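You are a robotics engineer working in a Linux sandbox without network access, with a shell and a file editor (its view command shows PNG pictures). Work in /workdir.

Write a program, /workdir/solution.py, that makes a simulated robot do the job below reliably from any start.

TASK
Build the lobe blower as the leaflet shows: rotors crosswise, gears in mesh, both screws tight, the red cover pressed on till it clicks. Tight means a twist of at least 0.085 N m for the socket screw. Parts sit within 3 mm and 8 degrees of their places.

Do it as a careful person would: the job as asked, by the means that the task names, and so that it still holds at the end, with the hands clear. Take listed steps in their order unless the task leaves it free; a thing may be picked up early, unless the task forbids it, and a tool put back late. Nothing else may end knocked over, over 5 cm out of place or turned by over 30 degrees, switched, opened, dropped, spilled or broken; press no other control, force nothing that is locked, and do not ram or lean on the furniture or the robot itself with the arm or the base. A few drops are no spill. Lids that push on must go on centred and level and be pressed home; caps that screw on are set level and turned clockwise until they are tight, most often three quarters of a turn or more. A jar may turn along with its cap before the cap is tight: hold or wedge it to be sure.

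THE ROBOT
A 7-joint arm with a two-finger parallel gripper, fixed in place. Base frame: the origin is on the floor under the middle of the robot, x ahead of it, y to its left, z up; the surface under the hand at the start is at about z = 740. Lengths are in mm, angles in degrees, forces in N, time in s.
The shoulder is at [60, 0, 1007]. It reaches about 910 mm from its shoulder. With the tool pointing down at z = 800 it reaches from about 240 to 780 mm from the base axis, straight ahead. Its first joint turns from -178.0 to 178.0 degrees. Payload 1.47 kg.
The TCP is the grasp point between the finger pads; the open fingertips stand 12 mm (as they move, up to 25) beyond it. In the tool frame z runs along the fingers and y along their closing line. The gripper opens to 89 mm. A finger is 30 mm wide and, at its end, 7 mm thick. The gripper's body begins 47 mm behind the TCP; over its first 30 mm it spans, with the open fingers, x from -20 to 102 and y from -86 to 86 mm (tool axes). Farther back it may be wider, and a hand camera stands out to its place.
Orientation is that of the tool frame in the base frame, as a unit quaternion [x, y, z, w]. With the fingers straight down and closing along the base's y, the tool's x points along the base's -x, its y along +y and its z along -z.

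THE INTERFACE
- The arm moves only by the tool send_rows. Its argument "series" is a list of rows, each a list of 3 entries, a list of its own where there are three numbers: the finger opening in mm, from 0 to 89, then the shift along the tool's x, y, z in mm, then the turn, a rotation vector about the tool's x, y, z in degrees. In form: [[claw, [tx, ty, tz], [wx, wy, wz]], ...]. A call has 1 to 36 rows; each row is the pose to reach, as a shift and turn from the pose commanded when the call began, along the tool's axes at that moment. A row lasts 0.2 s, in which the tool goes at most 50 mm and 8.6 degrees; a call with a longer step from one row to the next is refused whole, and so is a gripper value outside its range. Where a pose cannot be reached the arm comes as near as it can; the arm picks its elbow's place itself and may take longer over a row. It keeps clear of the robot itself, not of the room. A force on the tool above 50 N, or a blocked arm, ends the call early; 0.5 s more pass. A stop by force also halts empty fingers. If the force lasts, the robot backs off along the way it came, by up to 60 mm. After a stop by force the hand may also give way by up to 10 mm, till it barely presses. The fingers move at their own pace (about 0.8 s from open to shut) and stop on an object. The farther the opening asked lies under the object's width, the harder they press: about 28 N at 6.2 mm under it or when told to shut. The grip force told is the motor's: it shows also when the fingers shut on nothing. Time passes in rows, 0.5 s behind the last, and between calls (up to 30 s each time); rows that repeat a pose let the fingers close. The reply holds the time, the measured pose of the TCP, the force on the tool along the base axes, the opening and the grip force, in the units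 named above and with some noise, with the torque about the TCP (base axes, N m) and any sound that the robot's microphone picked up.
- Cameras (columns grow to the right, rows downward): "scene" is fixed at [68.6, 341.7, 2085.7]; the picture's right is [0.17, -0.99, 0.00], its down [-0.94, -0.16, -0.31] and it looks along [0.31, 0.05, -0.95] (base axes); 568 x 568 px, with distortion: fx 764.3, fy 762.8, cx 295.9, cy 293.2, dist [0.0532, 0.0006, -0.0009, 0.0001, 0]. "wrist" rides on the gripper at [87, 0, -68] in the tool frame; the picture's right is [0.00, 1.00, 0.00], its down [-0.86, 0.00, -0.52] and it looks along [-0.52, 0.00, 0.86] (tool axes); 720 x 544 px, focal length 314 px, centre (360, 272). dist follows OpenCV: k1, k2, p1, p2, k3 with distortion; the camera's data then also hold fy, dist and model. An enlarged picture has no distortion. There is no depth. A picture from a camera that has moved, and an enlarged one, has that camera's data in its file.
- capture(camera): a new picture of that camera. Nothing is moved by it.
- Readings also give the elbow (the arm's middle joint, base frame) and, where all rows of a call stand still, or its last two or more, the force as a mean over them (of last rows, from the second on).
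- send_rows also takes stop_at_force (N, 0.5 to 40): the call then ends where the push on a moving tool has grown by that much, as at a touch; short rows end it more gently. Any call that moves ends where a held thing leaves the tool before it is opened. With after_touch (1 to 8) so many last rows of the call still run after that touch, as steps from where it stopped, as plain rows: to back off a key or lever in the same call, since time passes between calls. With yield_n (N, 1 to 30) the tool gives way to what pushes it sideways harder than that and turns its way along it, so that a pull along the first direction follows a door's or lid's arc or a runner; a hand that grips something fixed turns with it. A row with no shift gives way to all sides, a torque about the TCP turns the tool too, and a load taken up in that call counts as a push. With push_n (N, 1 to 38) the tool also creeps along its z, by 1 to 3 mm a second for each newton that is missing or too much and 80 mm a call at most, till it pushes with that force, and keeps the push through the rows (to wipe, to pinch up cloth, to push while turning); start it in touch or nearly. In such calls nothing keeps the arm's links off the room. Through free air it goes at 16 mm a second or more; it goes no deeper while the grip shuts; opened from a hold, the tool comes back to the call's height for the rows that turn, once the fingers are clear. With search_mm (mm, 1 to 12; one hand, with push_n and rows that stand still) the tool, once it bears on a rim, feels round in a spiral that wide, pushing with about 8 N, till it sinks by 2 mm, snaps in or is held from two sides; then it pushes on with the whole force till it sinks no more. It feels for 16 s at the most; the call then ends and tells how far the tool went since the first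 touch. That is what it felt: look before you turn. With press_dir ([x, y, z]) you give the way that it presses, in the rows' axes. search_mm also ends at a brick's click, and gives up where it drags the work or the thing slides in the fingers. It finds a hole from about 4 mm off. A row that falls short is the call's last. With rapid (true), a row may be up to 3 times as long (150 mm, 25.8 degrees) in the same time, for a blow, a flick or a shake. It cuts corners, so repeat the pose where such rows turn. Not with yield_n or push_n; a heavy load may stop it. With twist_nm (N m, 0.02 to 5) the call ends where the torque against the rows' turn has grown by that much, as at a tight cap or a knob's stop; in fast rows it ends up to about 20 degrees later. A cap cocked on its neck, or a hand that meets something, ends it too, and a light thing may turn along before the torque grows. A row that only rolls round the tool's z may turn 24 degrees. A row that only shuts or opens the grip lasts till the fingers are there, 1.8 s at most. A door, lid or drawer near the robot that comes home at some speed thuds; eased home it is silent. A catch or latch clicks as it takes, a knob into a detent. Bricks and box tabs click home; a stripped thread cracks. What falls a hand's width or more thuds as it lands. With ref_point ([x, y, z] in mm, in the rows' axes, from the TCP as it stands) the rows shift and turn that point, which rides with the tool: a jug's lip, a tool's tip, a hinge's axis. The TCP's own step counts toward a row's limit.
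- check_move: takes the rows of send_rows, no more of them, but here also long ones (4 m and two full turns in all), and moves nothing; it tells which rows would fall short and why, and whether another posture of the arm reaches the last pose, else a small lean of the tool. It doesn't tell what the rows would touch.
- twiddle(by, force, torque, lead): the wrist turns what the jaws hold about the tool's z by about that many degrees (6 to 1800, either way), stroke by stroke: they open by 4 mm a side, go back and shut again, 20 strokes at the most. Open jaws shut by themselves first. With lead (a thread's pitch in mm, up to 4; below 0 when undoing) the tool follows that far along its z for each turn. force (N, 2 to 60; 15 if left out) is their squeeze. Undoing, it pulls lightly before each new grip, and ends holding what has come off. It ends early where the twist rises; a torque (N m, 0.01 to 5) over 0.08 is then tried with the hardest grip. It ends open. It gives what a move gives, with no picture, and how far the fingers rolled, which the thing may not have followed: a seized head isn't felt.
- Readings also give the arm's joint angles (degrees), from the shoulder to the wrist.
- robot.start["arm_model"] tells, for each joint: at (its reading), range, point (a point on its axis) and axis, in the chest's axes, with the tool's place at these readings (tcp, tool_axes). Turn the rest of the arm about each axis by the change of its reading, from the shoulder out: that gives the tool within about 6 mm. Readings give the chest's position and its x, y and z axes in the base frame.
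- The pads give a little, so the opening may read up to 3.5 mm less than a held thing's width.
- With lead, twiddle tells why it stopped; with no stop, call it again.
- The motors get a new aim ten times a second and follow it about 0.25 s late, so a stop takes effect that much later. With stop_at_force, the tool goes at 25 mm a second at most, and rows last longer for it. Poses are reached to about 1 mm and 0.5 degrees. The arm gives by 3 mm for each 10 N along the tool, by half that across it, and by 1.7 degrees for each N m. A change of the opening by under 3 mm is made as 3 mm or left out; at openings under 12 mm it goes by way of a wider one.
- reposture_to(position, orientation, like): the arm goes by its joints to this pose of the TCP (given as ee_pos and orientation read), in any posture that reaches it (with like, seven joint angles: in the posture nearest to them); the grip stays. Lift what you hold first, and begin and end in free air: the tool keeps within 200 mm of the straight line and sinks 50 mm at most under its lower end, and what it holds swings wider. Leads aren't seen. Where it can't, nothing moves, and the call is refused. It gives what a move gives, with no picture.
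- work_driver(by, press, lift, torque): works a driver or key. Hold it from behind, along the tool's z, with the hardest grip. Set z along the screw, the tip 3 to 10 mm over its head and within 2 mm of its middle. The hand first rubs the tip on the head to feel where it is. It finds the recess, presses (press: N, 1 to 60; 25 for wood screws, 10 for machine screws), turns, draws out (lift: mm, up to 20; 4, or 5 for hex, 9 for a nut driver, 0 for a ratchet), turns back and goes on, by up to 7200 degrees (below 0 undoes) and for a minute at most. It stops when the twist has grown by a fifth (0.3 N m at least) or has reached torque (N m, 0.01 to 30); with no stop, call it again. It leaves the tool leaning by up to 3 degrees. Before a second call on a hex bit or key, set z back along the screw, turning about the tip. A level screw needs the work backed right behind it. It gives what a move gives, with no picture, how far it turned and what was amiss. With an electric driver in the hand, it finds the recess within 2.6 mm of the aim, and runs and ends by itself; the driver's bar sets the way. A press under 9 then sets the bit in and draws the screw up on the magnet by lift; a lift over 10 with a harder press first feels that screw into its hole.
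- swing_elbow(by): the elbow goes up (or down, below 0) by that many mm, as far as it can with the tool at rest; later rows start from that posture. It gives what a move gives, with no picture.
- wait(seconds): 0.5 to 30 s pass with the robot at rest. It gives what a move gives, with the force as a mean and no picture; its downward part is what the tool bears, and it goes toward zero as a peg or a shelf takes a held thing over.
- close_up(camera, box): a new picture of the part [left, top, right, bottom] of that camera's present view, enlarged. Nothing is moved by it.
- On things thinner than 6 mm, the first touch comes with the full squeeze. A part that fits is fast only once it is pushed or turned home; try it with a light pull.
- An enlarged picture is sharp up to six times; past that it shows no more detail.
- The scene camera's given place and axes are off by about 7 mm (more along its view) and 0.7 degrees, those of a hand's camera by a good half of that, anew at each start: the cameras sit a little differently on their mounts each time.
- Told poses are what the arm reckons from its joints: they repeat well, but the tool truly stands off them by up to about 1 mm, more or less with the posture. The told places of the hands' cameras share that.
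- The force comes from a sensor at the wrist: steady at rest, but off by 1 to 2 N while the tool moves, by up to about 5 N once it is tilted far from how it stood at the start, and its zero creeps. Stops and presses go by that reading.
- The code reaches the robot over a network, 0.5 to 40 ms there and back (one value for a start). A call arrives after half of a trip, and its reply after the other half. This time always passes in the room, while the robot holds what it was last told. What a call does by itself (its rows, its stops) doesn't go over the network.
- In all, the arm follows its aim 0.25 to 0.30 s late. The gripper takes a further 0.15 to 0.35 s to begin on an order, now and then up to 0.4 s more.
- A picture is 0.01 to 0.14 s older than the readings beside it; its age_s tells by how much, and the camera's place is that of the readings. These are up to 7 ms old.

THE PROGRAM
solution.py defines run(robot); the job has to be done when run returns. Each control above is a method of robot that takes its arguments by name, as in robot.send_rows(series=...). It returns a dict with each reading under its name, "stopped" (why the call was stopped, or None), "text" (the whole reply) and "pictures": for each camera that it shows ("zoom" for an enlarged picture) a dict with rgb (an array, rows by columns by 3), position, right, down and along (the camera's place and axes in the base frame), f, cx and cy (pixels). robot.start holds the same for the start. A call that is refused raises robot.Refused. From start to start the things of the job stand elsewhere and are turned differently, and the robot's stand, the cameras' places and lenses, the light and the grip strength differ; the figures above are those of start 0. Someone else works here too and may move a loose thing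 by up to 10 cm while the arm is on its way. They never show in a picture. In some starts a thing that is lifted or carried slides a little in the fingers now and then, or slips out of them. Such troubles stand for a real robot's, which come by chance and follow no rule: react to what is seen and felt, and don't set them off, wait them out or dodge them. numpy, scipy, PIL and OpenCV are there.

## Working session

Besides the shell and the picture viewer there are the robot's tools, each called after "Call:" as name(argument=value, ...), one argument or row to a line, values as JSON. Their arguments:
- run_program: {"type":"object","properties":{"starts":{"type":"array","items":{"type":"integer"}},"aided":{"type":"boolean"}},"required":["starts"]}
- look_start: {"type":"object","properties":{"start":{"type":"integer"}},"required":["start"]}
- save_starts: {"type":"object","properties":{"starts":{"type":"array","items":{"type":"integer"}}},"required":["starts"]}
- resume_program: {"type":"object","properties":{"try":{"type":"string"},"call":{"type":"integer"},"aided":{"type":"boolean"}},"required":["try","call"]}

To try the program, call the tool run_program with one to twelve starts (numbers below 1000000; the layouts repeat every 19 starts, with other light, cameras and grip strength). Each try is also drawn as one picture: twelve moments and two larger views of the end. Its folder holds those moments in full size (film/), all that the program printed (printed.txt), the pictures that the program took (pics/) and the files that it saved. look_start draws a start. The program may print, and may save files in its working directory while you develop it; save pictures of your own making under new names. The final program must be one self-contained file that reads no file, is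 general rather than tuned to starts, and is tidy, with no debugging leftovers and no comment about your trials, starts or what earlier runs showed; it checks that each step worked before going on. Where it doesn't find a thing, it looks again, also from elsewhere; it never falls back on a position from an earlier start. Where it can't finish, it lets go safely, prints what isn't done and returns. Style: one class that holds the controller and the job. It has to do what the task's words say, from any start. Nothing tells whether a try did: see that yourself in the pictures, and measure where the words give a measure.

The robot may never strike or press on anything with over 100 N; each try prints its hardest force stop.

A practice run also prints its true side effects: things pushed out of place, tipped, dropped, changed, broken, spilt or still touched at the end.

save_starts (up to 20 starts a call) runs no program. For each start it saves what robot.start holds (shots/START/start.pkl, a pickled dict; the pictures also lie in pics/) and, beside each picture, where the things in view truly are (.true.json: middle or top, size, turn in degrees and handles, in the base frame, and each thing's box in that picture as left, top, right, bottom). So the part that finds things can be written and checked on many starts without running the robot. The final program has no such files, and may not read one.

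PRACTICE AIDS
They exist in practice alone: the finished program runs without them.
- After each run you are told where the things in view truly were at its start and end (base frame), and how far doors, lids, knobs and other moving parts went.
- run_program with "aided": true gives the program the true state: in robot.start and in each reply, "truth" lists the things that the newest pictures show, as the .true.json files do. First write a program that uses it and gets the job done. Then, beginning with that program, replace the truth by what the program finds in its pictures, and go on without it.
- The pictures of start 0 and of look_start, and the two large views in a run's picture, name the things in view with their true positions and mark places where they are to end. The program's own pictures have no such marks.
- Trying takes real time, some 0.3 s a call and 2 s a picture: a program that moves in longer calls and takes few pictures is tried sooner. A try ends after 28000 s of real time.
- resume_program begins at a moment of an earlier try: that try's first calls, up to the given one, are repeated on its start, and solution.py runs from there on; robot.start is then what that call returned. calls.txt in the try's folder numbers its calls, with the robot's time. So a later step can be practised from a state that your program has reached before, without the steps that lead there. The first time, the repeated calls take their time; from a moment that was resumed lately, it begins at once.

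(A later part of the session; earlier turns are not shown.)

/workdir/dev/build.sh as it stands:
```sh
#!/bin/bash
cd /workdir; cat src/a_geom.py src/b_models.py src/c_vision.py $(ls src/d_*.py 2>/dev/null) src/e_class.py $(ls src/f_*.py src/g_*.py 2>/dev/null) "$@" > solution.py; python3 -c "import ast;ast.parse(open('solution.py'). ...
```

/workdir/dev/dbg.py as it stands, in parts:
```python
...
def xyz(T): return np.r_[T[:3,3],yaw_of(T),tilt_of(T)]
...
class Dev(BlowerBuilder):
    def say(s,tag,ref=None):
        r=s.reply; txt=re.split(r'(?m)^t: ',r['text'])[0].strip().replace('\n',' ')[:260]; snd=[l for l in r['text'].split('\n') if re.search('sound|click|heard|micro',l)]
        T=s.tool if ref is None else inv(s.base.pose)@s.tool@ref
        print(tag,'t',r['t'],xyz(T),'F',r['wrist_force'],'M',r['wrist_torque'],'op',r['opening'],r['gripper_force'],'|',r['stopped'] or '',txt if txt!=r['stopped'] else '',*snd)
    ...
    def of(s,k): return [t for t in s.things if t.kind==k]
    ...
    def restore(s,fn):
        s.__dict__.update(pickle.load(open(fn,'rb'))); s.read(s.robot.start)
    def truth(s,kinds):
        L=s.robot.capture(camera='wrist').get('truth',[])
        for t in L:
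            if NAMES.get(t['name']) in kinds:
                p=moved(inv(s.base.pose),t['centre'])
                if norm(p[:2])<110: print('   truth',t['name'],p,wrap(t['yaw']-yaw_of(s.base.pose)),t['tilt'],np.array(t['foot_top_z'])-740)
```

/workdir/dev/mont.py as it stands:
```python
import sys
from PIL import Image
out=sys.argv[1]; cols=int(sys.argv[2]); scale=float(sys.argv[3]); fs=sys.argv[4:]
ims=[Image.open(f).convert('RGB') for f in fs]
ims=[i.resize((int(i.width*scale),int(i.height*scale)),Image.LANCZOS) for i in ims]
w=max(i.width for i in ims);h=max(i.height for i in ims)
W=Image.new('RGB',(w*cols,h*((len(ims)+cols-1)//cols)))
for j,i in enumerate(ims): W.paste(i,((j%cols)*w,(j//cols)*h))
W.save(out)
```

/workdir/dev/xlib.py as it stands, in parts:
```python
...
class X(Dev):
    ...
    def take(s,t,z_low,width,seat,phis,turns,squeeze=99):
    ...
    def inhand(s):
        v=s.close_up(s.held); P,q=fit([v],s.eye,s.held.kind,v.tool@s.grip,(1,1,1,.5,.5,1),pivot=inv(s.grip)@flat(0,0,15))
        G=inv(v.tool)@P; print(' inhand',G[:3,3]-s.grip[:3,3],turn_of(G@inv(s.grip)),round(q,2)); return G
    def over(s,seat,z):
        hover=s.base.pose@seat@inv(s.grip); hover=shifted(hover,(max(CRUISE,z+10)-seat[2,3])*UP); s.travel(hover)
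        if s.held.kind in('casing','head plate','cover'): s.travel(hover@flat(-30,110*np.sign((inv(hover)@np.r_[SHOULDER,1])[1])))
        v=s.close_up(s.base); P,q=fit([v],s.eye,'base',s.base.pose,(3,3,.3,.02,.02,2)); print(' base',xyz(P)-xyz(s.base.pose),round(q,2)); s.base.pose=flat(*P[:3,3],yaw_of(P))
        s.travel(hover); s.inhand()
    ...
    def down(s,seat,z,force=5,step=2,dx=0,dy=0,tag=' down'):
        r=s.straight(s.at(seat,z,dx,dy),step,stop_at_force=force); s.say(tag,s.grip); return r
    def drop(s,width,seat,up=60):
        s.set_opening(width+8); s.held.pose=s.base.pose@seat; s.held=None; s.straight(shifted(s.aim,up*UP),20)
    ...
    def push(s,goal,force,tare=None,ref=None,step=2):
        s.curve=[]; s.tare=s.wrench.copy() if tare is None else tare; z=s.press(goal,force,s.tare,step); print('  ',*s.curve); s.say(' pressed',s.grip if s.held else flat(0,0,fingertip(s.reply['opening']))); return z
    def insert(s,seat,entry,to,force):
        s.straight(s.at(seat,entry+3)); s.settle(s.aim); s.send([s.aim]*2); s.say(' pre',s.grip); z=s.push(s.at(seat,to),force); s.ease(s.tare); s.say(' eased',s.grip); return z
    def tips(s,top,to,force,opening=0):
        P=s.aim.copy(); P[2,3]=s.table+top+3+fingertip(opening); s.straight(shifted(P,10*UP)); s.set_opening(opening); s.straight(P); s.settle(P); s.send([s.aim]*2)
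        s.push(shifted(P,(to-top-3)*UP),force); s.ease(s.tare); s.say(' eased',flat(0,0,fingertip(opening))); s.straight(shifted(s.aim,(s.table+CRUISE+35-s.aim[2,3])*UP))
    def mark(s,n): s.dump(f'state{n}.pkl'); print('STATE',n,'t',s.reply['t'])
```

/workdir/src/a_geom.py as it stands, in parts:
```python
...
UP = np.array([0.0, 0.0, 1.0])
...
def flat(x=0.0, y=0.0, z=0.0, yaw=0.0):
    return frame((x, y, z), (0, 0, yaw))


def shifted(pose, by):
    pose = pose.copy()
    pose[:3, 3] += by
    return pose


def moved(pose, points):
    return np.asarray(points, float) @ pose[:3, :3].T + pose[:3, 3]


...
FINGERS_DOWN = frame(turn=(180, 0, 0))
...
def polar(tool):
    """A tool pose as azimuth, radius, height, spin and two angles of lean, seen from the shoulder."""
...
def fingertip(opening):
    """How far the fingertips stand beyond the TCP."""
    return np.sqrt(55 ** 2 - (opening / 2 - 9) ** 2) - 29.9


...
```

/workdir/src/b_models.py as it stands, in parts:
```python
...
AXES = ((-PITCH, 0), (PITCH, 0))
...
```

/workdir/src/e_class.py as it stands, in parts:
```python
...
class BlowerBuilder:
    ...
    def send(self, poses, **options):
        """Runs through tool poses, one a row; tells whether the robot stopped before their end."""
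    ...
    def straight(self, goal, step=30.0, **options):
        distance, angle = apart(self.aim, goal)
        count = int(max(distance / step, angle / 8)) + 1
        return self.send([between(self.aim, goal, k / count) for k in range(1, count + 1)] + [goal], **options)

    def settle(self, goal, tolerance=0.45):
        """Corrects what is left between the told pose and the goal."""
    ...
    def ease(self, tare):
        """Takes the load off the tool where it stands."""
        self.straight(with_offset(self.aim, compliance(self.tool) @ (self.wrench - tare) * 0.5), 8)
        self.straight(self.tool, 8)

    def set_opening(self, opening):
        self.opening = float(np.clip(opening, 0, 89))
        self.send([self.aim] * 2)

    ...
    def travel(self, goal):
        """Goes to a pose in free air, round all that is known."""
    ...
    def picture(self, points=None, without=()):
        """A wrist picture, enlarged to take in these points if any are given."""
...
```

View /workdir/pics/leaf.png

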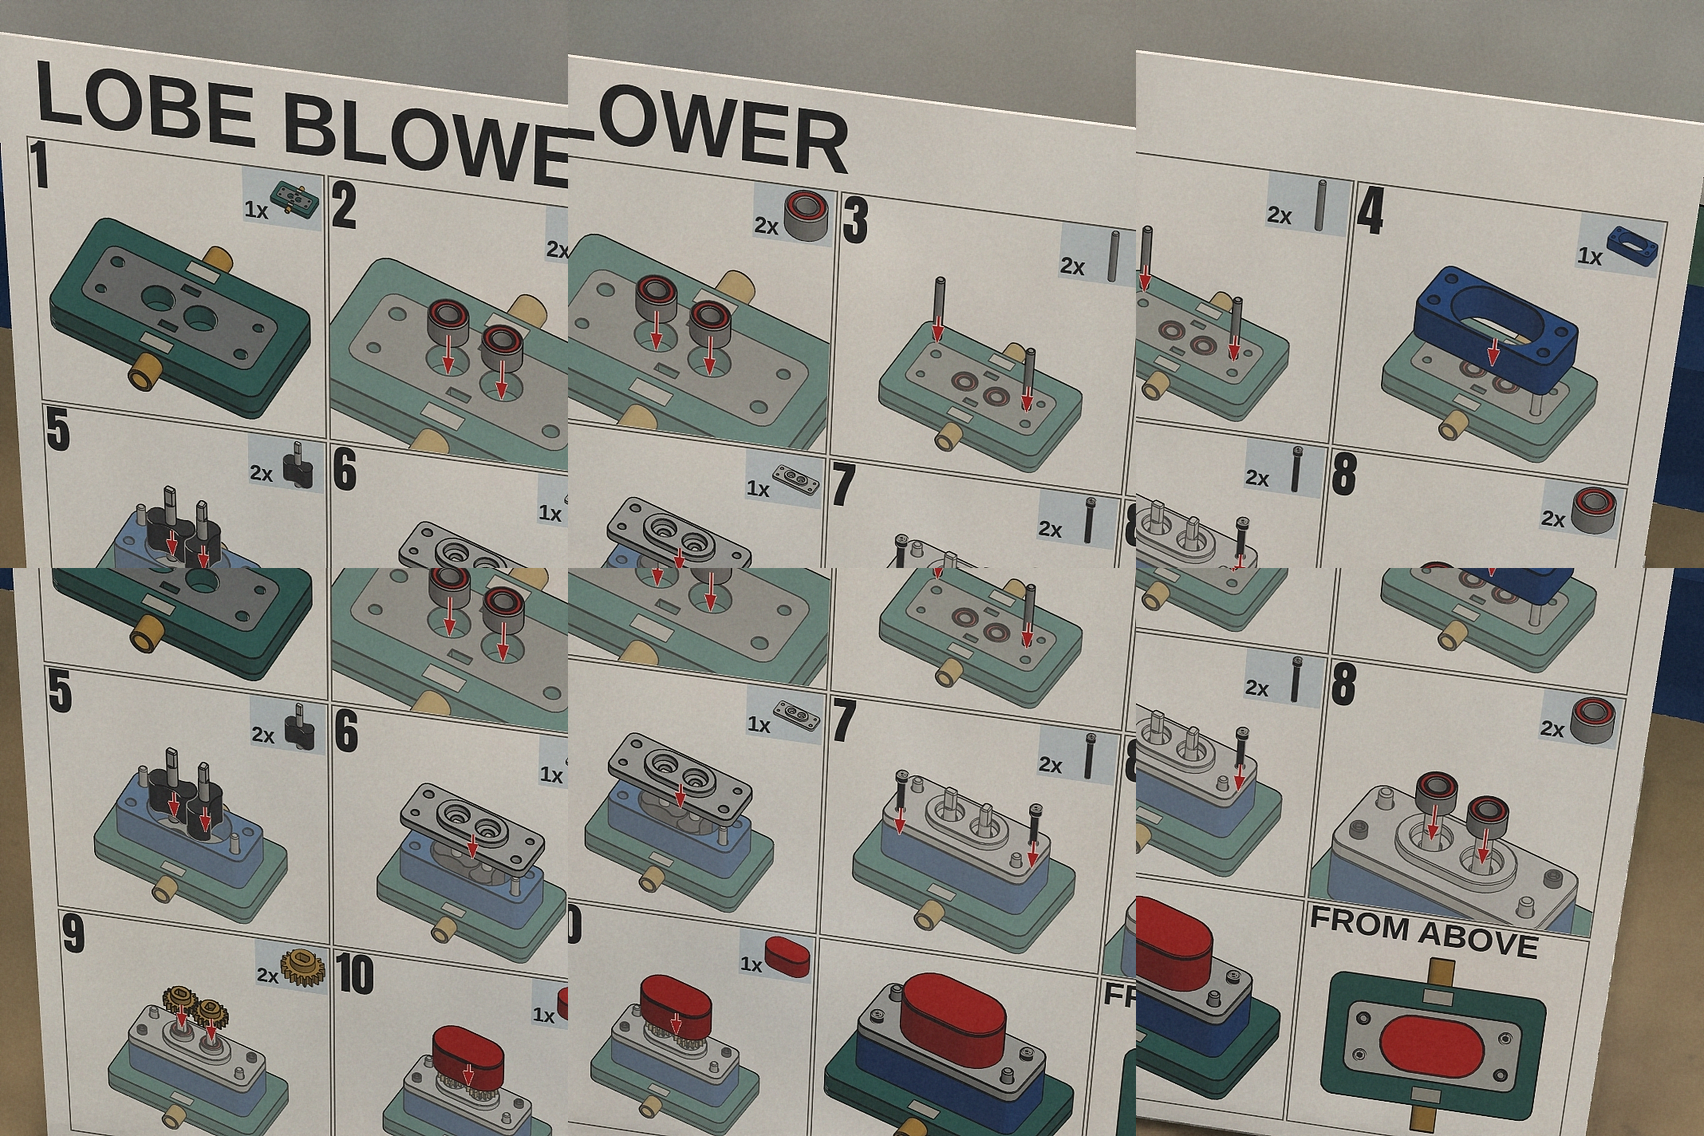

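```bash
cd /workdir && cat > dev/x5.py <<'EOF'
def run(robot):
    s=X(robot); s.restore('/workdir/runs/015_start5/state11.pkl')
    key=s.held; home=[t for t in s.things if t.kind=='screw rack'][0].pose@flat(50,0,5,90)
    s.grip=s.inhand()
    cands=[home@flat(yaw=k)@inv(s.grip) for k in(0,180)]; P=min(cands,key=lambda p:abs(polar(p)[3]))
    s.travel(shifted(P,105*UP)); s.straight(shifted(P,31*UP)); s.settle(s.aim); s.send([s.aim]*2)
    s.push(shifted(P,-3*UP),6); s.ease(s.tare); s.set_opening(26); key.pose=home; s.held=None; s.straight(shifted(s.aim,60*UP),20)
    L=s.robot.capture(camera='wrist').get('truth',[]); print([t for t in L if 'key' in t['name']], xyz(home)); s.mark(12)
    free=[t for t in s.of('bearing') if norm((inv(s.base.pose)@t.pose)[:2,3])>90]
    for b,(x,y) in zip(free,AXES):
        seat=s.take(b,7,22,flat(x,y,71),range(0,360,30),(0,90,180,270)); s.over(seat,106)
        s.insert(seat,104,96,10); s.down(seat,89,step=3); z=s.insert(seat,85,65,30); s.drop(22,seat,40); s.truth(['bearing','rotor'])
    s.mark(13)
EOF
dev/build.sh dev/dbg.py dev/xlib.py dev/x5.py; grep -n "^69[0-4]" runs/015_start5/calls.txt
```

```text
690:690 930.1 s send_rows
691:691 931.0 s swing_elbow
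692:692 931.0 s close_up
693:693 932.1 s send_rows
694:694 933.1 s send_rows
```

Call:
resume_program(
  try="015_start5",
  call=692,
  aided=true,
)

```text
start 5: the program ran to its end; ended at 1097 s after 148 calls; force stops 0; side effects: none; picture: runs/018_start5/film.png
truly, at the start (base frame, mm): blower base plate middle [457.0, 210.0, 752.0], turned 26.0 degrees; rotor casing middle [264.0, 379.0, 758.0], turned 28.0 degrees; head plate middle [671.0, -82.0, 749.0], turned 43.0 degrees; sealed bearing middle [324.0, 614.0, 747.0], turned -56.0 degrees; sealed bearing middle [374.0, 352.0, 747.0], turned 28.0 degrees; dowel pin middle [304.0, 502.0, 781.0], turned -45.0 degrees; lobe rotor middle [378.0, 511.0, 785.0], turned -101.0 degrees; timing gear middle [522.0, 30.0, 748.0], turned -178.0 degrees; sealed bearing middle [194.0, 303.0, 747.0], turned -169.0 degrees; sealed bearing middle [122.0, 464.0, 747.0], turned 66.0 degrees; dowel pin middle [332.0, 474.0, 781.0], turned -45.0 degrees; lobe rotor middle [313.0, 263.0, 785.0], turned 164.0 degrees; timing gear middle [566.0, 118.0, 748.0], turned -154.0 degrees; socket screw middle [633.0, 187.0, 775.0], turned -45.0 degrees; socket screw middle [661.0, 159.0, 775.0], turned -45.0 degrees; gear cover middle [333.0, 112.0, 759.0], turned 117.0 degrees
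truly, at the end (base frame, mm): blower base plate middle [457.0, 210.0, 752.0], turned 26.0 degrees; rotor casing middle [457.0, 210.0, 783.0], turned 26.0 degrees; head plate middle [456.0, 211.0, 811.0], turned 26.0 degrees; sealed bearing middle [442.0, 204.0, 824.0], turned -64.0 degrees; sealed bearing middle [471.0, 217.0, 827.0], turned 28.0 degrees; dowel pin middle [403.0, 200.0, 786.0], turned -93.0 degrees; lobe rotor middle [442.0, 203.0, 798.0], turned -154.0 degrees; timing gear middle [522.0, 30.0, 748.0], turned -178.0 degrees; dowel pin middle [511.0, 220.0, 786.0], turned -94.0 degrees; lobe rotor middle [471.0, 217.0, 798.0], turned 117.0 degrees; timing gear middle [566.0, 118.0, 748.0], turned -154.0 degrees; socket screw middle [416.0, 173.0, 787.0], turned 167.0 degrees; socket screw middle [498.0, 247.0, 793.0], turned -4.0 degrees; gear cover middle [333.0, 112.0, 759.0], turned 117.0 degrees; hex key middle [706.0, 111.0, 802.0], turned 45.0 degrees; leaflet middle [601.0, 583.0, 873.0], turned -40.0 degrees
1.6) 7.4:29(0.6,0.1,2.0) 7.4:31(0.6,0.1,2.5)
 pressed t 1030.3 [-15.94   0.66  72.45 -89.95   0.11] F [-3.0, 0.5, 30.4] M [-0.16, 0.01, -0.16] op 21.6 27.8 |  
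 eased t 1032.5 [-16.24   1.06  72.55 -89.95   0.16] F [1.8, 0.0, -0.1] M [-0.04, -0.05, 0.01] op 21.6 27.7 |  
   truth sealed bearing [-15.69   1.41  84.25] -90.30738721863729 0 [76. 92.]
   truth lobe rotor [-16.14   0.51  59.25] 179.69261278136275 0 [ 13. 104.]
   truth lobe rotor [16.07  0.21 58.25] 89.6926127813627 0 [ 13. 104.]
bearing plan (30.0, np.float64(8.002270514154361))
 seen [ 0.76 -0.16 -0.3  -0.    0.  ] 0.9262295081967213
 grip t 1043.3 [373.9  351.9  772.6   28.02 180.  ] F [-0.4, 0.0, -0.6] M [0.0, -0.03, 0.0] op 22.1 27.9 |  
 lifted t 1046.2 [373.7  352.1  877.8   28.02 180.  ] F [-0.6, 0.1, -1.0] M [-0.01, -0.09, 0.0] op 22.1 27.6 |  
 inhand [-1.21 -0.17  0.81] [-0.1  -0.25 -0.  ] 0.91
 base [ 0.18 -0.28  0.13 -0.06  0.  ] 0.99
 inhand [-1.24 -0.17  0.83] [-0.09 -0.26 -0.01] 0.88
 pre t 1056.2 [ 16.31  -0.19 106.62  -0.03   0.23] F [-0.6, 0.3, -1.3] M [-0.04, -0.08, -0.01] op 22.1 28.1 |  
   8.8:-0(0.2,0.5,0.1) 6.5:0(0.2,0.4,0.4) 4.7:0(0.4,0.2,0.6) 2.6:1(0.1,0.6,1.1) 0.3:-0(0.1,0.2,1.0) 0.4:0(0.1,0.2,0.6) -3.4:0(0.3,0.3,0.4)
 pressed t 1064.5 [15.73  0.4  92.61 -0.03  0.32] F [-0.2, 0.2, -1.2] M [-0.04, -0.1, 0.01] op 22.1 28.1 |  
 eased t 1066.5 [15.73  0.4  92.81 -0.03  0.32] F [-0.2, 0.3, -0.7] M [-0.11, -0.12, 0.01] op 22.1 27.9 |  
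 down t 1067.7 [15.86  0.22 88.91 -0.03  0.32] F [-0.5, 0.0, -0.8] M [-0.02, -0.11, 0.02] op 22.1 27.4 |  
 pre t 1073.6 [15.65  0.28 87.61 -0.5   0.41] F [-0.4, 1.2, -0.7] M [-0.06, -0.08, 0.01] op 22.1 27.7 |  
   20.5:0(0.3,0.2,0.8) 19.6:-1(0.6,0.3,1.5) 17.4:0(0.4,0.5,0.6) 15.7:-0(0.1,0.1,1.4) 14.8:3(0.4,0.2,0.7) 14.8:7(0.5,0.2,1.1) 14.4:11(0.6,0.1,0.6) 13.9:13(0.4,0.2,1.5) 13.5:19(0.6,0.2,1.8) 10.5:18(0.8,0.3,2.2) 8.1:19(0.6,0.2,0.6) 7.0:20(0.6,0.1,0.9) 7.0:23(0.6,0.0,0.1) 7.0:28(0.6,0.1,1.6) 7.0:30(0.7,0.2,0.8)
 pressed t 1091.4 [16.58  0.37 72.01 -0.03  0.16] F [-1.0, 1.8, 29.5] M [-0.18, -0.28, 0.01] op 22.5 28.0 |  
 eased t 1093.8 [16.22  0.36 72.32 -0.5   0.62] F [0.1, 1.2, -0.2] M [-0.01, -0.04, 0.01] op 22.1 27.9 |  
   truth sealed bearing [-15.73   1.72  84.11] -90.24729421974493 0 [76. 91.]
   truth sealed bearing [16.03  0.56 87.11] 1.75270578025507 4 [78. 95.]
   truth lobe rotor [-16.17   0.83  58.11] 179.75270578025504 0 [ 13. 104.]
   truth lobe rotor [16.03  0.56 58.11] 90.75270578025504 0 [ 13. 104.]
STATE 13 t 1096.6
```

```bash
cd /workdir; cut -c1-700 runs/018_start5/printed.txt | head -24; ls runs/018_start5 runs/018_start5/pics; tail -3 runs/018_start5/calls.txt
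```

```text
 inhand [-0.42  0.45 -0.09] [-0.28 -0.27  0.21] 0.89
   32.3:-0(0.1,0.6,0.4) 30.5:-1(0.4,0.3,0.4) 27.9:-0(0.4,0.3,0.5) 26.2:0(0.8,0.3,1.3) 23.8:-0(0.4,0.2,0.5) 22.3:0(0.4,0.2,0.6) 20.2:-0(0.5,0.2,0.5) 17.9:-0(0.3,0.2,2.0) 16.2:-0(0.4,0.2,0.2) 14.0:-0(0.1,0.3,0.4) 12.2:-0(0.7,0.2,0.4) 9.9:-0(0.4,0.3,0.2) 8.3:-0(0.7,0.3,0.6) 5.8:-0(0.8,0.3,0.7) 3.6:-0(0.8,0.3,0.4) 2.3:0(0.8,0.3,0.5) 2.3:4(0.8,0.1,1.8) 2.3:6(0.7,0.3,1.9)
 pressed t 961.4 [ 181.66 -198.2     4.32   18.68    0.32] F [-2.0, -0.9, 5.5] M [-0.07, 0.03, -0.01] op 14.1 28.2 |  
[{'name': 'hex key', 'centre': [706.0, 111.0, 802.0], 'size': [72.0, 14.0, 114.0], 'yaw': 45.0, 'tilt': 3, 'foot_top_z': [743.0, 861.0], 'handles': [[704.0, 109.0, 850.0]]}] [707.1 112.9 745.   45.    0. ]
STATE 12 t 966.1
bearing plan (30.0, np.float64(7.744971486303427))
 seen [ 0.6  -0.32 -0.2   0.    0.  ] 0.9262295081967213
 grip t 980.7 [324.6  614.   772.4   64.11 180.  ] F [-0.9, -0.3, -0.7] M [0.02, -0.13, 0.01] op 21.6 28.0 |  
 lifted t 983.7 [324.3  614.2  877.5   64.11 180.  ] F [-0.9, 0.3, -0.9] M [-0.05, -0.12, 0.01] op 21.6 27.7 |  
 inhand [-0.48 -0.12  0.83] [-0.07 -0.28 -0.  ] 0.86
 base [ 0.01  0.33 -0.24  0.04  0.  ] 0.99
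 inhand [-0.63 -0.19  0.94] [-0.04 -0.42 -0.  ] 0.91
 pre t 996.1 [-16.55  -0.   107.45 -89.95   0.47] F [-0.7, 0.2, -1.1] M [-0.02, -0.1, 0.0] op 21.6 28.5 |  
   9.3:0(0.6,0.3,0.2) 7.9:0(0.2,0.3,0.3) 5.8:1(0.4,0.4,0.4) 3.4:0(0.2,0.5,0.6) 1.1:0(0.4,0.1,0.2) 0.1:1(0.3,0.1,0.2)
 pressed t 1003.2 [-15.74   0.19  96.15 -89.95   0.11] F [-0.8, 0.0, -0.6] M [0.01, -0.11, 0.0] op 21.6 27.7 |  
 eased t 1005.2 [-15.99   0.29  97.05 -89.95   0.41] F [-0.5, 0.3, -0.8] M [-0.03, -0.08, 0.0] op 21.6 27.9 |  
 down t 1006.5 [-16.59   0.29  89.35 -89.95   0.36] F [0.0, 0.3, -1.1] M [-0.03, -0.13, 0.0] op 21.6 27.8 |  
 pre t 1012.5 [-15.68   0.8   87.85 -89.95   0.26] F [-0.5, 0.3, -0.9] M [-0.03, -0.11, 0.02] op 21.6 27.6 |  
   20.7:0(0.4,0.2,0.5) 19.5:0(0.3,0.2,0.4) 17.0:0(0.5,0.5,0.3) 14.8:-0(0.3,0.4,0.3) 14.5:2(0.1,0.3,2.2) 13.2:6(0.7,0.2,0.7) 12.7:10(0.8,0.2,1.3) 11.6:11(0.7,0.1,0.5) 11.6:14(0.6,0.2,1.0) 11.1:19(0.8,0.4,1.2) 8.2:19(0.6,0.3,1.8) 7.4:21(0.6,0.1,0.9) 7.4:24(0.6,0.1,1.6) 7.4:29(0.6,0.1,2.0) 7.4:31(0.6,0.1,2.5)
 pressed t 1030.3 [-15.94   0.66  72.45 -89.95   0.11] F [-3.0, 0.5, 30.4] M [-0.16, 0.01, -0.16] op 21.6 27.8 |  
 eased t 1032.5 [-16.24   1.06  72.55 -89.95   0.16] F [1.8, 0.0, -0.1] M [-0.04, -0.05, 0.01] op 21.6 27.7 |  
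   truth sealed bearing [-15.69   1.41  84.25] -90.30738721863729 0 [76. 92.]
   truth lobe rotor [-16.14   0.51  59.25] 179.69261278136275 0 [ 13. 104.]
   truth lobe rotor [16.07  0.21 58.25] 89.6926127813627 0 [ 13. 104.]
runs/018_start5:
calls.txt
film
film.png
pics
printed.txt
solution.py
state12.pkl
state13.pkl

runs/018_start5/pics:
757_zoom.json
757_zoom.png
758_zoom.json
758_zoom.png
788_wrist.json
788_wrist.png
792_zoom.json
792_zoom.png
803_zoom.json
803_zoom.png
806_zoom.json
806_zoom.png
809_zoom.json
809_zoom.png
851_wrist.json
851_wrist.png
854_zoom.json
854_zoom.png
861_zoom.json
861_zoom.png
863_zoom.json
863_zoom.png
865_zoom.json
865_zoom.png
908_wrist.json
908_wrist.png
838 1095.2 s send_rows
839 1096.6 s send_rows
840 1096.6 s capture
```

View /workdir/runs/018_start5/film.png

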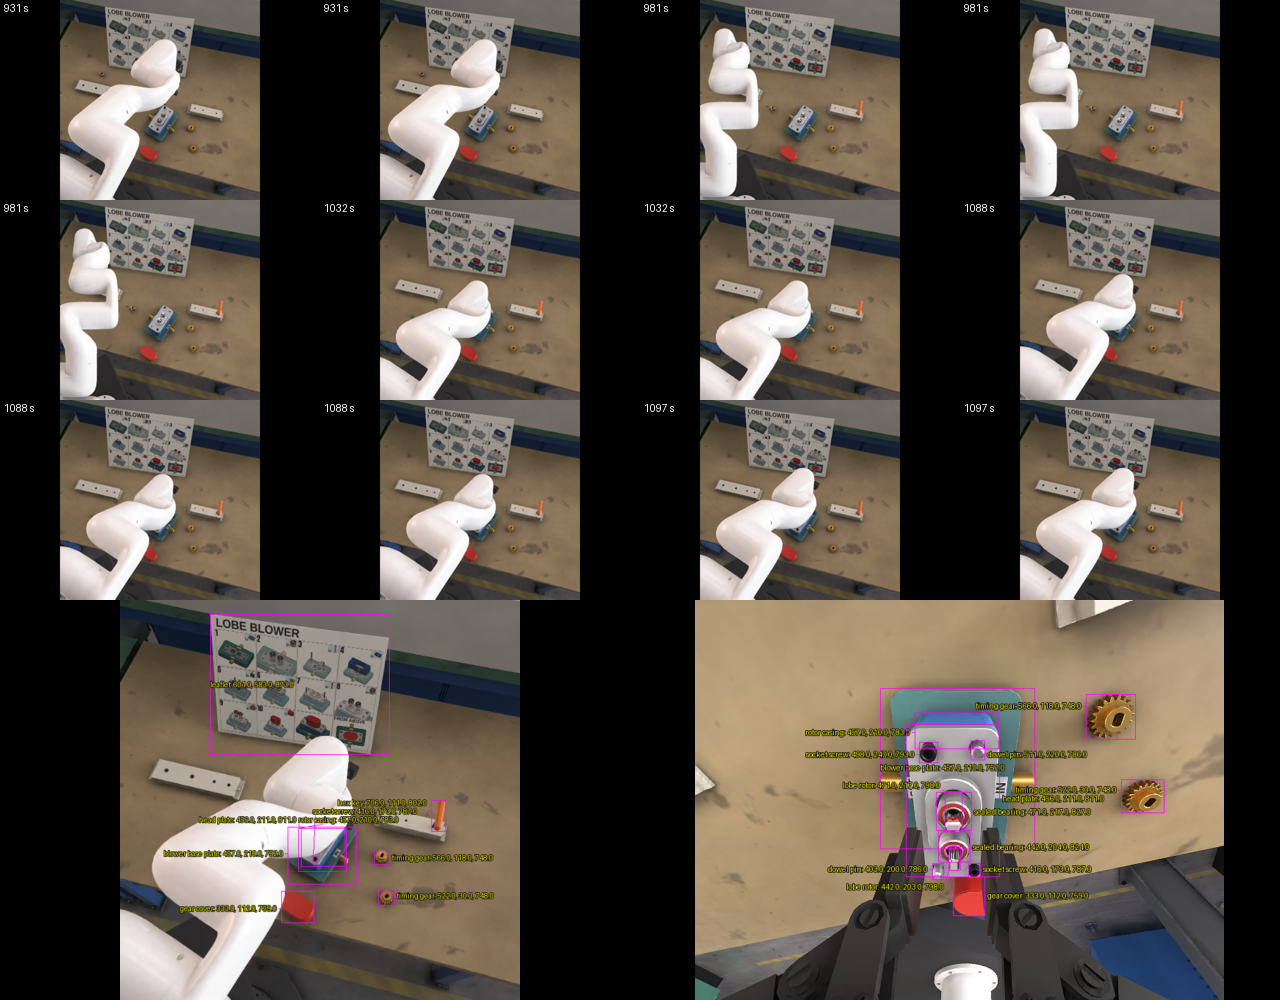

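```bash
cd /workdir && cat > dev/x6.py <<'EOF'
def run(robot):
    s=X(robot); s.restore('/workdir/runs/018_start5/state13.pkl')
    for (x,y),top in zip(AXES[::-1],(95,92)):
        P=s.base.pose@flat(x,y,0,0)@FINGERS_DOWN; P[2,3]=s.table+145; s.straight(P); s.set_opening(13)
        P[2,3]=s.table+top+3+fingertip(13); s.straight(P,8); s.settle(P); s.send([s.aim]*2)
        s.push(shifted(P,(80-top-3)*UP),35); s.ease(s.tare); s.say(' eased',flat(0,0,fingertip(13))); s.straight(shifted(s.aim,40*UP)); s.truth(['bearing','rotor'])
    s.set_opening(50)
    for a in(0,90):
        P=s.base.pose@flat(0,0,150,a)@FINGERS_DOWN@flat(-50); s.travel(P); s.picture(moved(s.base.pose,[(x,y,z) for x in(-35,35) for y in(-20,20) for z in(80,104)]))
    s.mark(14)
EOF
dev/build.sh dev/dbg.py dev/xlib.py dev/x6.py
```

```text
(no output)
```

Call:
resume_program(
  try="018_start5",
  call=840,
  aided=true,
)

```text
start 5: the program ran to its end; ended at 1153 s after 52 calls; force stops 1, the hardest at 50 N; side effects: none; picture: runs/019_start5/film.png
truly, at the start (base frame, mm): blower base plate middle [457.0, 210.0, 752.0], turned 26.0 degrees; rotor casing middle [264.0, 379.0, 758.0], turned 28.0 degrees; head plate middle [671.0, -82.0, 749.0], turned 43.0 degrees; sealed bearing middle [324.0, 614.0, 747.0], turned -56.0 degrees; sealed bearing middle [374.0, 352.0, 747.0], turned 28.0 degrees; dowel pin middle [304.0, 502.0, 781.0], turned -45.0 degrees; lobe rotor middle [378.0, 511.0, 785.0], turned -101.0 degrees; timing gear middle [522.0, 30.0, 748.0], turned -178.0 degrees; sealed bearing middle [194.0, 303.0, 747.0], turned -169.0 degrees; sealed bearing middle [122.0, 464.0, 747.0], turned 66.0 degrees; dowel pin middle [332.0, 474.0, 781.0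], turned -45.0 degrees; lobe rotor middle [313.0, 263.0, 785.0], turned 164.0 degrees; timing gear middle [566.0, 118.0, 748.0], turned -154.0 degrees; socket screw middle [633.0, 187.0, 775.0], turned -45.0 degrees; socket screw middle [661.0, 159.0, 775.0], turned -45.0 degrees; gear cover middle [333.0, 112.0, 759.0], turned 117.0 degrees
truly, at the end (base frame, mm): blower base plate middle [457.0, 210.0, 752.0], turned 26.0 degrees; rotor casing middle [457.0, 210.0, 783.0], turned 26.0 degrees; head plate middle [456.0, 211.0, 811.0], turned 26.0 degrees; sealed bearing middle [442.0, 204.0, 819.0], turned -64.0 degrees; sealed bearing middle [471.0, 218.0, 819.0], turned 27.0 degrees; dowel pin middle [403.0, 200.0, 786.0], turned -93.0 degrees; lobe rotor middle [442.0, 203.0, 798.0], turned -154.0 degrees; timing gear middle [522.0, 30.0, 748.0], turned -178.0 degrees; dowel pin middle [511.0, 220.0, 786.0], turned -94.0 degrees; lobe rotor middle [471.0, 217.0, 798.0], turned 117.0 degrees; timing gear middle [566.0, 118.0, 748.0], turned -154.0 degrees; socket screw middle [416.0, 173.0, 787.0], turned 168.0 degrees; socket screw middle [498.0, 247.0, 793.0], turned -4.0 degrees; gear cover middle [333.0, 112.0, 759.0], turned 117.0 degrees; hex key middle [706.0, 111.0, 802.0], turned 45.0 degrees; leaflet middle [601.0, 583.0, 873.0], turned -40.0 degrees
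   16.4:-0(0.7,0.4,0.2) 14.7:1(0.4,0.4,0.2) 13.6:2(0.8,0.4,1.2) 13.3:5(0.7,0.3,1.4) 11.2:8(0.7,0.2,0.5) 11.1:10(0.7,0.2,0.9) 8.9:12(0.8,0.2,1.1) 7.8:13(0.6,0.3,1.6) 6.7:15(0.8,0.2,0.2)
 pressed t 1116.6 [ 15.11   1.03  86.97   0.1  179.64] F [-0.8, 0.0, 0.8] M [0.01, -0.06, 0.02] op 13.2 0.0 | stopped in row 3: the force on the tool passed its limit at 50 N (the readings are from after the stop); the commanded pose is now the measured one 
 eased t 1118.6 [ 17.35   1.17  86.97   0.1  179.74] F [-0.7, -0.1, -0.9] M [0.01, -0.11, 0.0] op 13.2 0.2 |  
   truth sealed bearing [-15.73   1.72  84.11] -90.24729421974493 0 [76. 91.]
   truth sealed bearing [16.47  1.46 79.11] 0.7527057802550701 0 [72. 87.]
   truth lobe rotor [-16.17   0.83  58.11] 179.75270578025504 0 [ 13. 104.]
   truth lobe rotor [16.03  0.56 58.11] 90.75270578025504 0 [ 13. 104.]
   12.7:-0(0.4,0.3,0.3) 11.5:3(0.5,0.4,1.7) 11.5:5(0.4,0.4,0.6) 11.4:10(0.5,0.2,0.5) 11.4:15(0.8,0.4,1.3) 11.1:19(0.6,0.1,1.3) 9.0:21(0.5,0.2,1.3) 8.9:24(0.7,0.2,1.7) 6.8:25(1.0,0.4,1.4) 6.8:30(0.8,0.2,2.2) 6.8:34(0.7,0.1,0.7) 6.8:36(0.7,0.1,1.6)
 pressed t 1142.7 [-15.41   0.34  86.87  -0.12 180.  ] F [-1.9, 0.3, 34.8] M [0.08, 0.01, 0.0] op 9.7 6.3 |  
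 eased t 1145.2 [-15.86  -0.06  86.77   0.24 179.49] F [-0.9, -0.3, 0.4] M [-0.03, -0.01, 0.01] op 12.4 0.1 |  
   truth sealed bearing [-15.73   1.72  79.11] -90.24729421974493 0 [72. 87.]
   truth sealed bearing [16.47  1.46 79.11] 0.7527057802550701 0 [72. 87.]
   truth lobe rotor [-16.17   0.83  58.11] 179.75270578025504 0 [ 13. 104.]
   truth lobe rotor [16.03  0.56 58.11] 90.75270578025504 0 [ 13. 104.]
STATE 14 t 1153.1
```

```bash
cd /workdir && ls runs/019_start5/pics; tail -2 runs/019_start5/calls.txt; python3 dev/mont.py pics/m.png 2 1 runs/019_start5/pics/*zoom.png
```

```text
909_wrist.json
909_wrist.png
931_wrist.json
931_wrist.png
956_wrist.json
956_wrist.png
960_zoom.json
960_zoom.png
962_zoom.json
962_zoom.png
891 1153.1 s send_rows
892 1153.2 s close_up
```

View /workdir/pics/m.png

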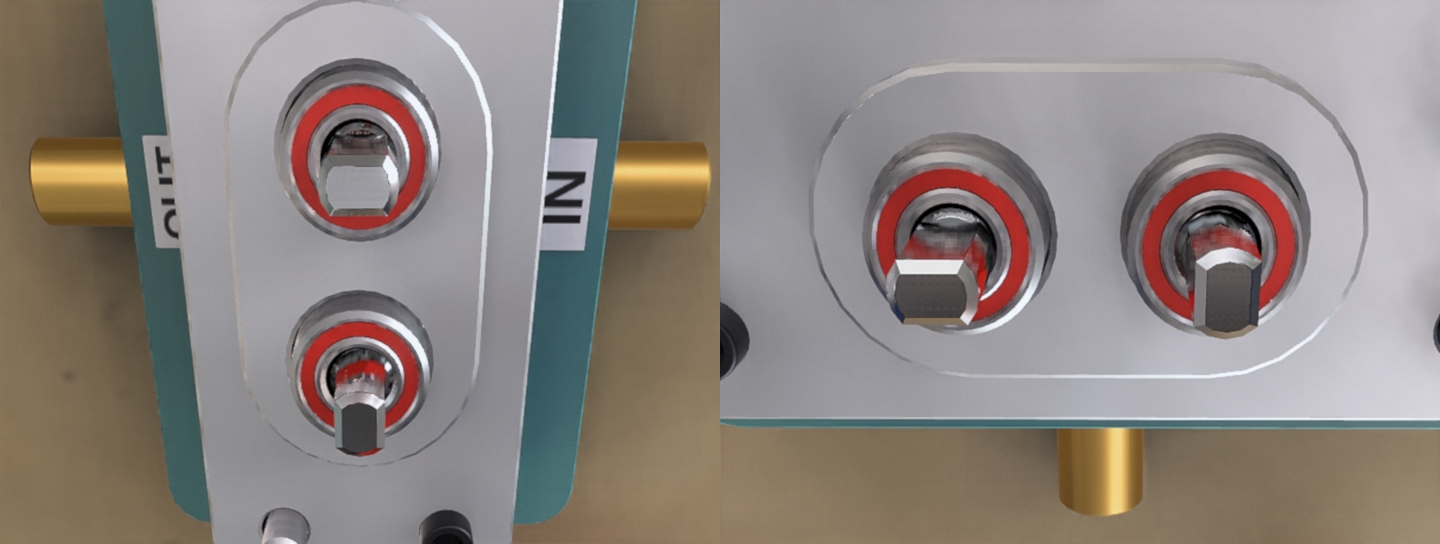

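```bash
cd /workdir && cat > dev/x7.py <<'EOF'
def run(robot):
    s=X(robot); s.restore('/workdir/runs/019_start5/state14.pkl')
    for b,(x,y),a in zip(s.of('gear'),AXES,(0,90)):
        seat=s.take(b,10,20,flat(x,y,87,a),range(0,360,90),(0,180)); s.over(seat,106)
        z=s.insert(seat,104,84,12); s.drop(20,seat,40); s.truth(['gear','rotor'])
    s.mark(15)
    b=s.of('cover')[0]
    seat=s.take(b,20,46,flat(0,0,72),(0,180),(0,180)); s.over(seat,106)
    s.insert(seat,104,96,8); s.down(seat,85,step=3); z=s.insert(seat,80,66,17); s.drop(46,seat,50); s.truth(['cover']); s.mark(16)
    s.tips(66+z+38+2,104,40); s.truth(['cover','gear']); s.mark(17)
EOF
dev/build.sh dev/dbg.py dev/xlib.py dev/x7.py
```

```text
(no output)
```

Call:
resume_program(
  try="019_start5",
  call=892,
  aided=true,
)

```text
start 5: the program ran to its end; ended at 1324 s after 148 calls; force stops 1, the hardest at 50 N; side effects: none; picture: runs/020_start5/film.png
truly, at the start (base frame, mm): blower base plate middle [457.0, 210.0, 752.0], turned 26.0 degrees; rotor casing middle [264.0, 379.0, 758.0], turned 28.0 degrees; head plate middle [671.0, -82.0, 749.0], turned 43.0 degrees; sealed bearing middle [324.0, 614.0, 747.0], turned -56.0 degrees; sealed bearing middle [374.0, 352.0, 747.0], turned 28.0 degrees; dowel pin middle [304.0, 502.0, 781.0], turned -45.0 degrees; lobe rotor middle [378.0, 511.0, 785.0], turned -101.0 degrees; timing gear middle [522.0, 30.0, 748.0], turned -178.0 degrees; sealed bearing middle [194.0, 303.0, 747.0], turned -169.0 degrees; sealed bearing middle [122.0, 464.0, 747.0], turned 66.0 degrees; dowel pin middle [332.0, 474.0, 781.0], turned -45.0 degrees; lobe rotor middle [313.0, 263.0, 785.0], turned 164.0 degrees; timing gear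 middle [566.0, 118.0, 748.0], turned -154.0 degrees; socket screw middle [633.0, 187.0, 775.0], turned -45.0 degrees; socket screw middle [661.0, 159.0, 775.0], turned -45.0 degrees; gear cover middle [333.0, 112.0, 759.0], turned 117.0 degrees
truly, at the end (base frame, mm): blower base plate middle [457.0, 210.0, 752.0], turned 26.0 degrees; rotor casing middle [457.0, 210.0, 783.0], turned 26.0 degrees; head plate middle [456.0, 211.0, 811.0], turned 26.0 degrees; sealed bearing middle [471.0, 218.0, 819.0], turned 27.0 degrees; dowel pin middle [511.0, 220.0, 786.0], turned -94.0 degrees; timing gear middle [471.0, 217.0, 835.0], turned -64.0 degrees; socket screw middle [498.0, 247.0, 793.0], turned -4.0 degrees; gear cover middle [456.0, 211.0, 831.0], turned -154.0 degrees; hex key middle [706.0, 111.0, 802.0], turned 45.0 degrees; leaflet middle [601.0, 583.0, 873.0], turned -40.0 degrees
.25790556003452 0 [ 87. 104.]
STATE 15 t 1242.8
cover plan (np.float64(19.653079403180485), np.float64(11.099982442854012))
 seen [ 0.16 -0.76  0.09  0.03  0.  ] 1.0
 grip t 1255.6 [333.1  111.3  783.   -62.93 179.59] F [-0.2, 0.5, -0.6] M [-0.05, -0.05, 0.01] op 46.4 27.8 |  
 lifted t 1258.6 [332.5  110.7  888.2  -62.93 179.59] F [-1.0, 0.0, -1.7] M [0.0, -0.16, 0.0] op 46.4 27.9 |  
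 inhand [-0.26  0.16  0.36] [-0.26 -0.09 -0.09] 0.99
 base [-0.02  0.73 -0.23  0.12  0.  ] 0.93
 inhand [ 0.1   0.24 -0.05] [-0.44  0.05  0.34] 0.94
 pre t 1271.8 [  0.06   0.42 107.22 179.81   0.09] F [-0.3, 0.3, -0.9] M [-0.03, -0.06, 0.0] op 46.4 27.6 |  
   8.8:0(0.9,0.2,0.1) 6.5:-0(0.7,0.3,0.1) 4.5:-0(0.7,0.2,0.2) 3.0:-0(0.4,0.2,0.2) 0.7:-0(0.4,0.5,0.4) -0.2:-0(0.5,0.2,0.1)
 pressed t 1278.9 [ -0.43   0.1   95.82 179.81   0.09] F [-0.4, 0.3, -1.2] M [-0.04, -0.06, 0.0] op 46.4 27.7 |  
 eased t 1280.9 [ -0.48   0.01  95.72 179.81   0.09] F [-0.7, 0.5, -1.2] M [-0.07, -0.11, 0.0] op 46.4 27.3 |  
 down t 1282.5 [ -0.39  -0.03  84.72 179.81   0.09] F [-0.5, 0.1, -0.9] M [0.0, -0.07, 0.01] op 46.4 28.0 |  
 pre t 1284.5 [ -0.12   0.06  82.82 179.81   0.09] F [-0.8, 0.6, -1.0] M [-0.09, -0.13, 0.0] op 46.4 27.6 |  
   14.6:-0(0.3,0.2,0.4) 12.5:0(0.5,0.3,0.7) 10.5:-0(0.3,0.4,1.0) 9.0:-1(0.7,0.3,1.5) 7.3:0(0.5,0.3,0.7) 7.0:3(0.3,0.3,2.1) 6.9:9(0.4,0.3,1.1) 6.7:13(0.4,0.2,0.5) 5.9:17(0.6,0.2,0.7)!0001, 1.0]] heard: snap stops so far: 3, the hardest at 54 N 5.8:19(0.6,0.2,1.0)
 pressed t 1296.3 [  0.34   0.46  71.82 179.81   0.16] F [-1.8, 0.5, 18.4] M [0.01, 0.13, -0.02] op 46.4 28.1 |  
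 eased t 1298.3 [  0.34   0.46  71.92 179.81   0.16] F [0.0, 0.4, -0.9] M [0.05, -0.1, 0.0] op 46.4 28.2 |  
   truth gear cover [-0.23  0.93 91.12] 179.61983041571034 0 [ 72. 110.]
STATE 16 t 1301.1
   9.4:0(0.9,0.0,0.2) 7.5:-0(0.8,0.0,0.3) 5.8:2(0.4,0.0,1.3) 5.7:6(0.4,0.2,1.9) 5.6:10(0.4,0.2,1.6) 5.5:15(0.5,0.3,1.4) 5.4:20(0.5,0.2,3.0) 5.4:24(0.4,0.2,2.6) 5.3:28(0.4,0.3,2.2) 5.3:33(0.4,0.1,2.3) 5.3:38(0.6,0.3,2.2) 5.2:41(0.6,0.2,2.6)
 pressed t 1320.8 [  0.77   0.52 109.16  -0.14 179.68] F [-2.6, -0.1, 39.4] M [-0.05, -0.09, 0.01] op 0.0 22.5 |  
 eased t 1323.4 [  0.81   0.44 109.77  -0.03 179.38] F [0.2, 0.2, 0.4] M [0.01, 0.02, -0.01] op 0.0 21.9 |  
   truth timing gear [-16.33  -0.01  95.12] 179.61983041571034 0 [ 87. 104.]
   truth timing gear [15.87 -0.36 95.12] -90.38016958428965 0 [ 87. 104.]
   truth gear cover [-0.23  0.93 91.12] 179.61983041571034 0 [ 72. 110.]
STATE 17 t 1324.4
```

```bash
cd /workdir; cut -c1-420 runs/020_start5/printed.txt | head -28
```

```text
gear plan (30.0, np.float64(8.2673074691046))
 seen [-0.21 -0.08  0.03  0.41  0.  ] 0.9338235294117647
 grip t 1165.2 [522.1   29.7  776.1    2.64 180.  ] F [-0.7, 0.1, -0.1] M [0.0, -0.1, -0.01] op 19.9 27.3 |  
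 lifted t 1168.2 [521.5   29.4  880.9    2.64 179.66] F [-0.4, 0.6, -1.8] M [-0.09, -0.06, -0.01] op 19.9 27.5 |  
 inhand [-0.46 -0.18  0.83] [-0.03  0.25  0.09] 0.7
 base [0.13 0.49 0.01 0.01 0.  ] 1.0
 inhand [-0.47 -0.17  0.8 ] [-0.06 -0.02 -0.12] 0.61
 pre t 1175.2 [ -16.01    0.08  106.84 -179.88    0.11] F [-0.1, 0.0, -1.4] M [0.0, -0.02, 0.0] op 19.9 27.6 |  
   20.4:0(0.2,0.2,0.6) 18.2:-0(0.3,0.1,0.4) 17.3:-0(0.3,0.3,0.8) 14.6:-0(0.4,0.6,0.4) 12.4:-0(0.1,0.6,0.8) 10.9:0(0.1,0.2,0.8) 8.7:-0(0.1,0.2,1.0) 6.4:0(0.4,0.2,0.7) 4.5:0(0.4,0.3,0.9) 2.9:1(0.3,0.3,0.6) 2.9:5(0.4,0.6,1.8) 2.9:9(0.4,0.1,3.0) 2.8:12(0.3,0.2,2.9)
 pressed t 1190.6 [ -15.97    0.35   86.84 -179.88    0.11] F [-3.0, -0.3, 10.8] M [-0.08, -0.07, -0.01] op 19.9 27.4 |  
 eased t 1192.6 [ -16.11    0.3    86.84 -179.88    0.11] F [-1.1, -0.4, -0.6] M [0.03, -0.1, 0.0] op 19.9 27.6 |  
   truth lobe rotor [-16.5    0.45  58.11] 179.74309776443306 0 [ 13. 104.]
   truth timing gear [-16.5    0.45  95.11] 179.74309776443306 0 [ 87. 104.]
   truth lobe rotor [15.7   0.18 58.11] 90.74309776443306 0 [ 13. 104.]
gear plan (30.0, np.float64(8.104386977189746))
 seen [ 0.3  -0.9   0.04 -0.22  0.  ] 0.9558823529411765
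 grip t 1207.2 [566.5  117.5  775.5  -64.58 179.64] F [-0.1, 0.3, -0.5] M [-0.04, -0.02, -0.02] op 19.9 28.0 |  
 lifted t 1210.2 [566.2  117.2  880.   -64.52 179.64] F [-0.4, 0.3, -1.7] M [-0.03, -0.06, -0.01] op 19.9 27.8 |  
 inhand [-0.94 -0.09  0.99] [-0.2   0.18  0.06] 0.8
 base [-0.35 -0.36  0.22  0.    0.01] 1.0
 inhand [-0.58 -0.16  0.63] [ 0.03  0.46 -0.12] 0.77
 pre t 1221.6 [ 16.46  -0.09 106.73 -90.13   0.44] F [-0.5, -0.1, -1.2] M [0.03, -0.08, 0.0] op 19.9 28.1 |  
   21.1:-0(0.7,0.5,0.4) 19.4:0(0.7,0.4,1.1) 16.7:-0(0.2,0.1,1.0) 15.1:-0(0.3,0.2,0.5) 12.5:-1(0.3,0.4,0.5) 10.4:-0(0.4,0.1,0.2) 8.9:-0(0.4,0.1,0.4) 6.5:0(0.0,0.2,0.9) 4.6:-0(0.2,0.6,0.8) 2.7:1(0.4,0.2,0.3) 2.7:4(0.3,0.2,0.8) 2.7:9(0.5,0.5,1.1) 2.7:12(0.5,0.3,1.5) 2.7:12(0.5,0.2,0.4)
 pressed t 1238.2 [ 16.49  -0.06  86.73 -90.02   0.2 ] F [-0.2, 0.2, 10.9] M [-0.03, -0.11, -0.05] op 19.9 28.2 |  
 eased t 1240.2 [ 16.     0.04  86.73 -90.02   0.21] F [0.3, 0.1, -0.3] M [0.0, -0.08, 0.0] op 19.9 28.1 |  
   truth lobe rotor [-16.02   0.62  57.89] 179.7420944399655 0 [ 13. 104.]
   truth timing gear [-16.02   0.62  94.89] 179.7420944399655 0 [ 87. 104.]
   truth lobe rotor [16.18  0.34 57.89] 90.74209443996551 0 [ 13. 104.]
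```

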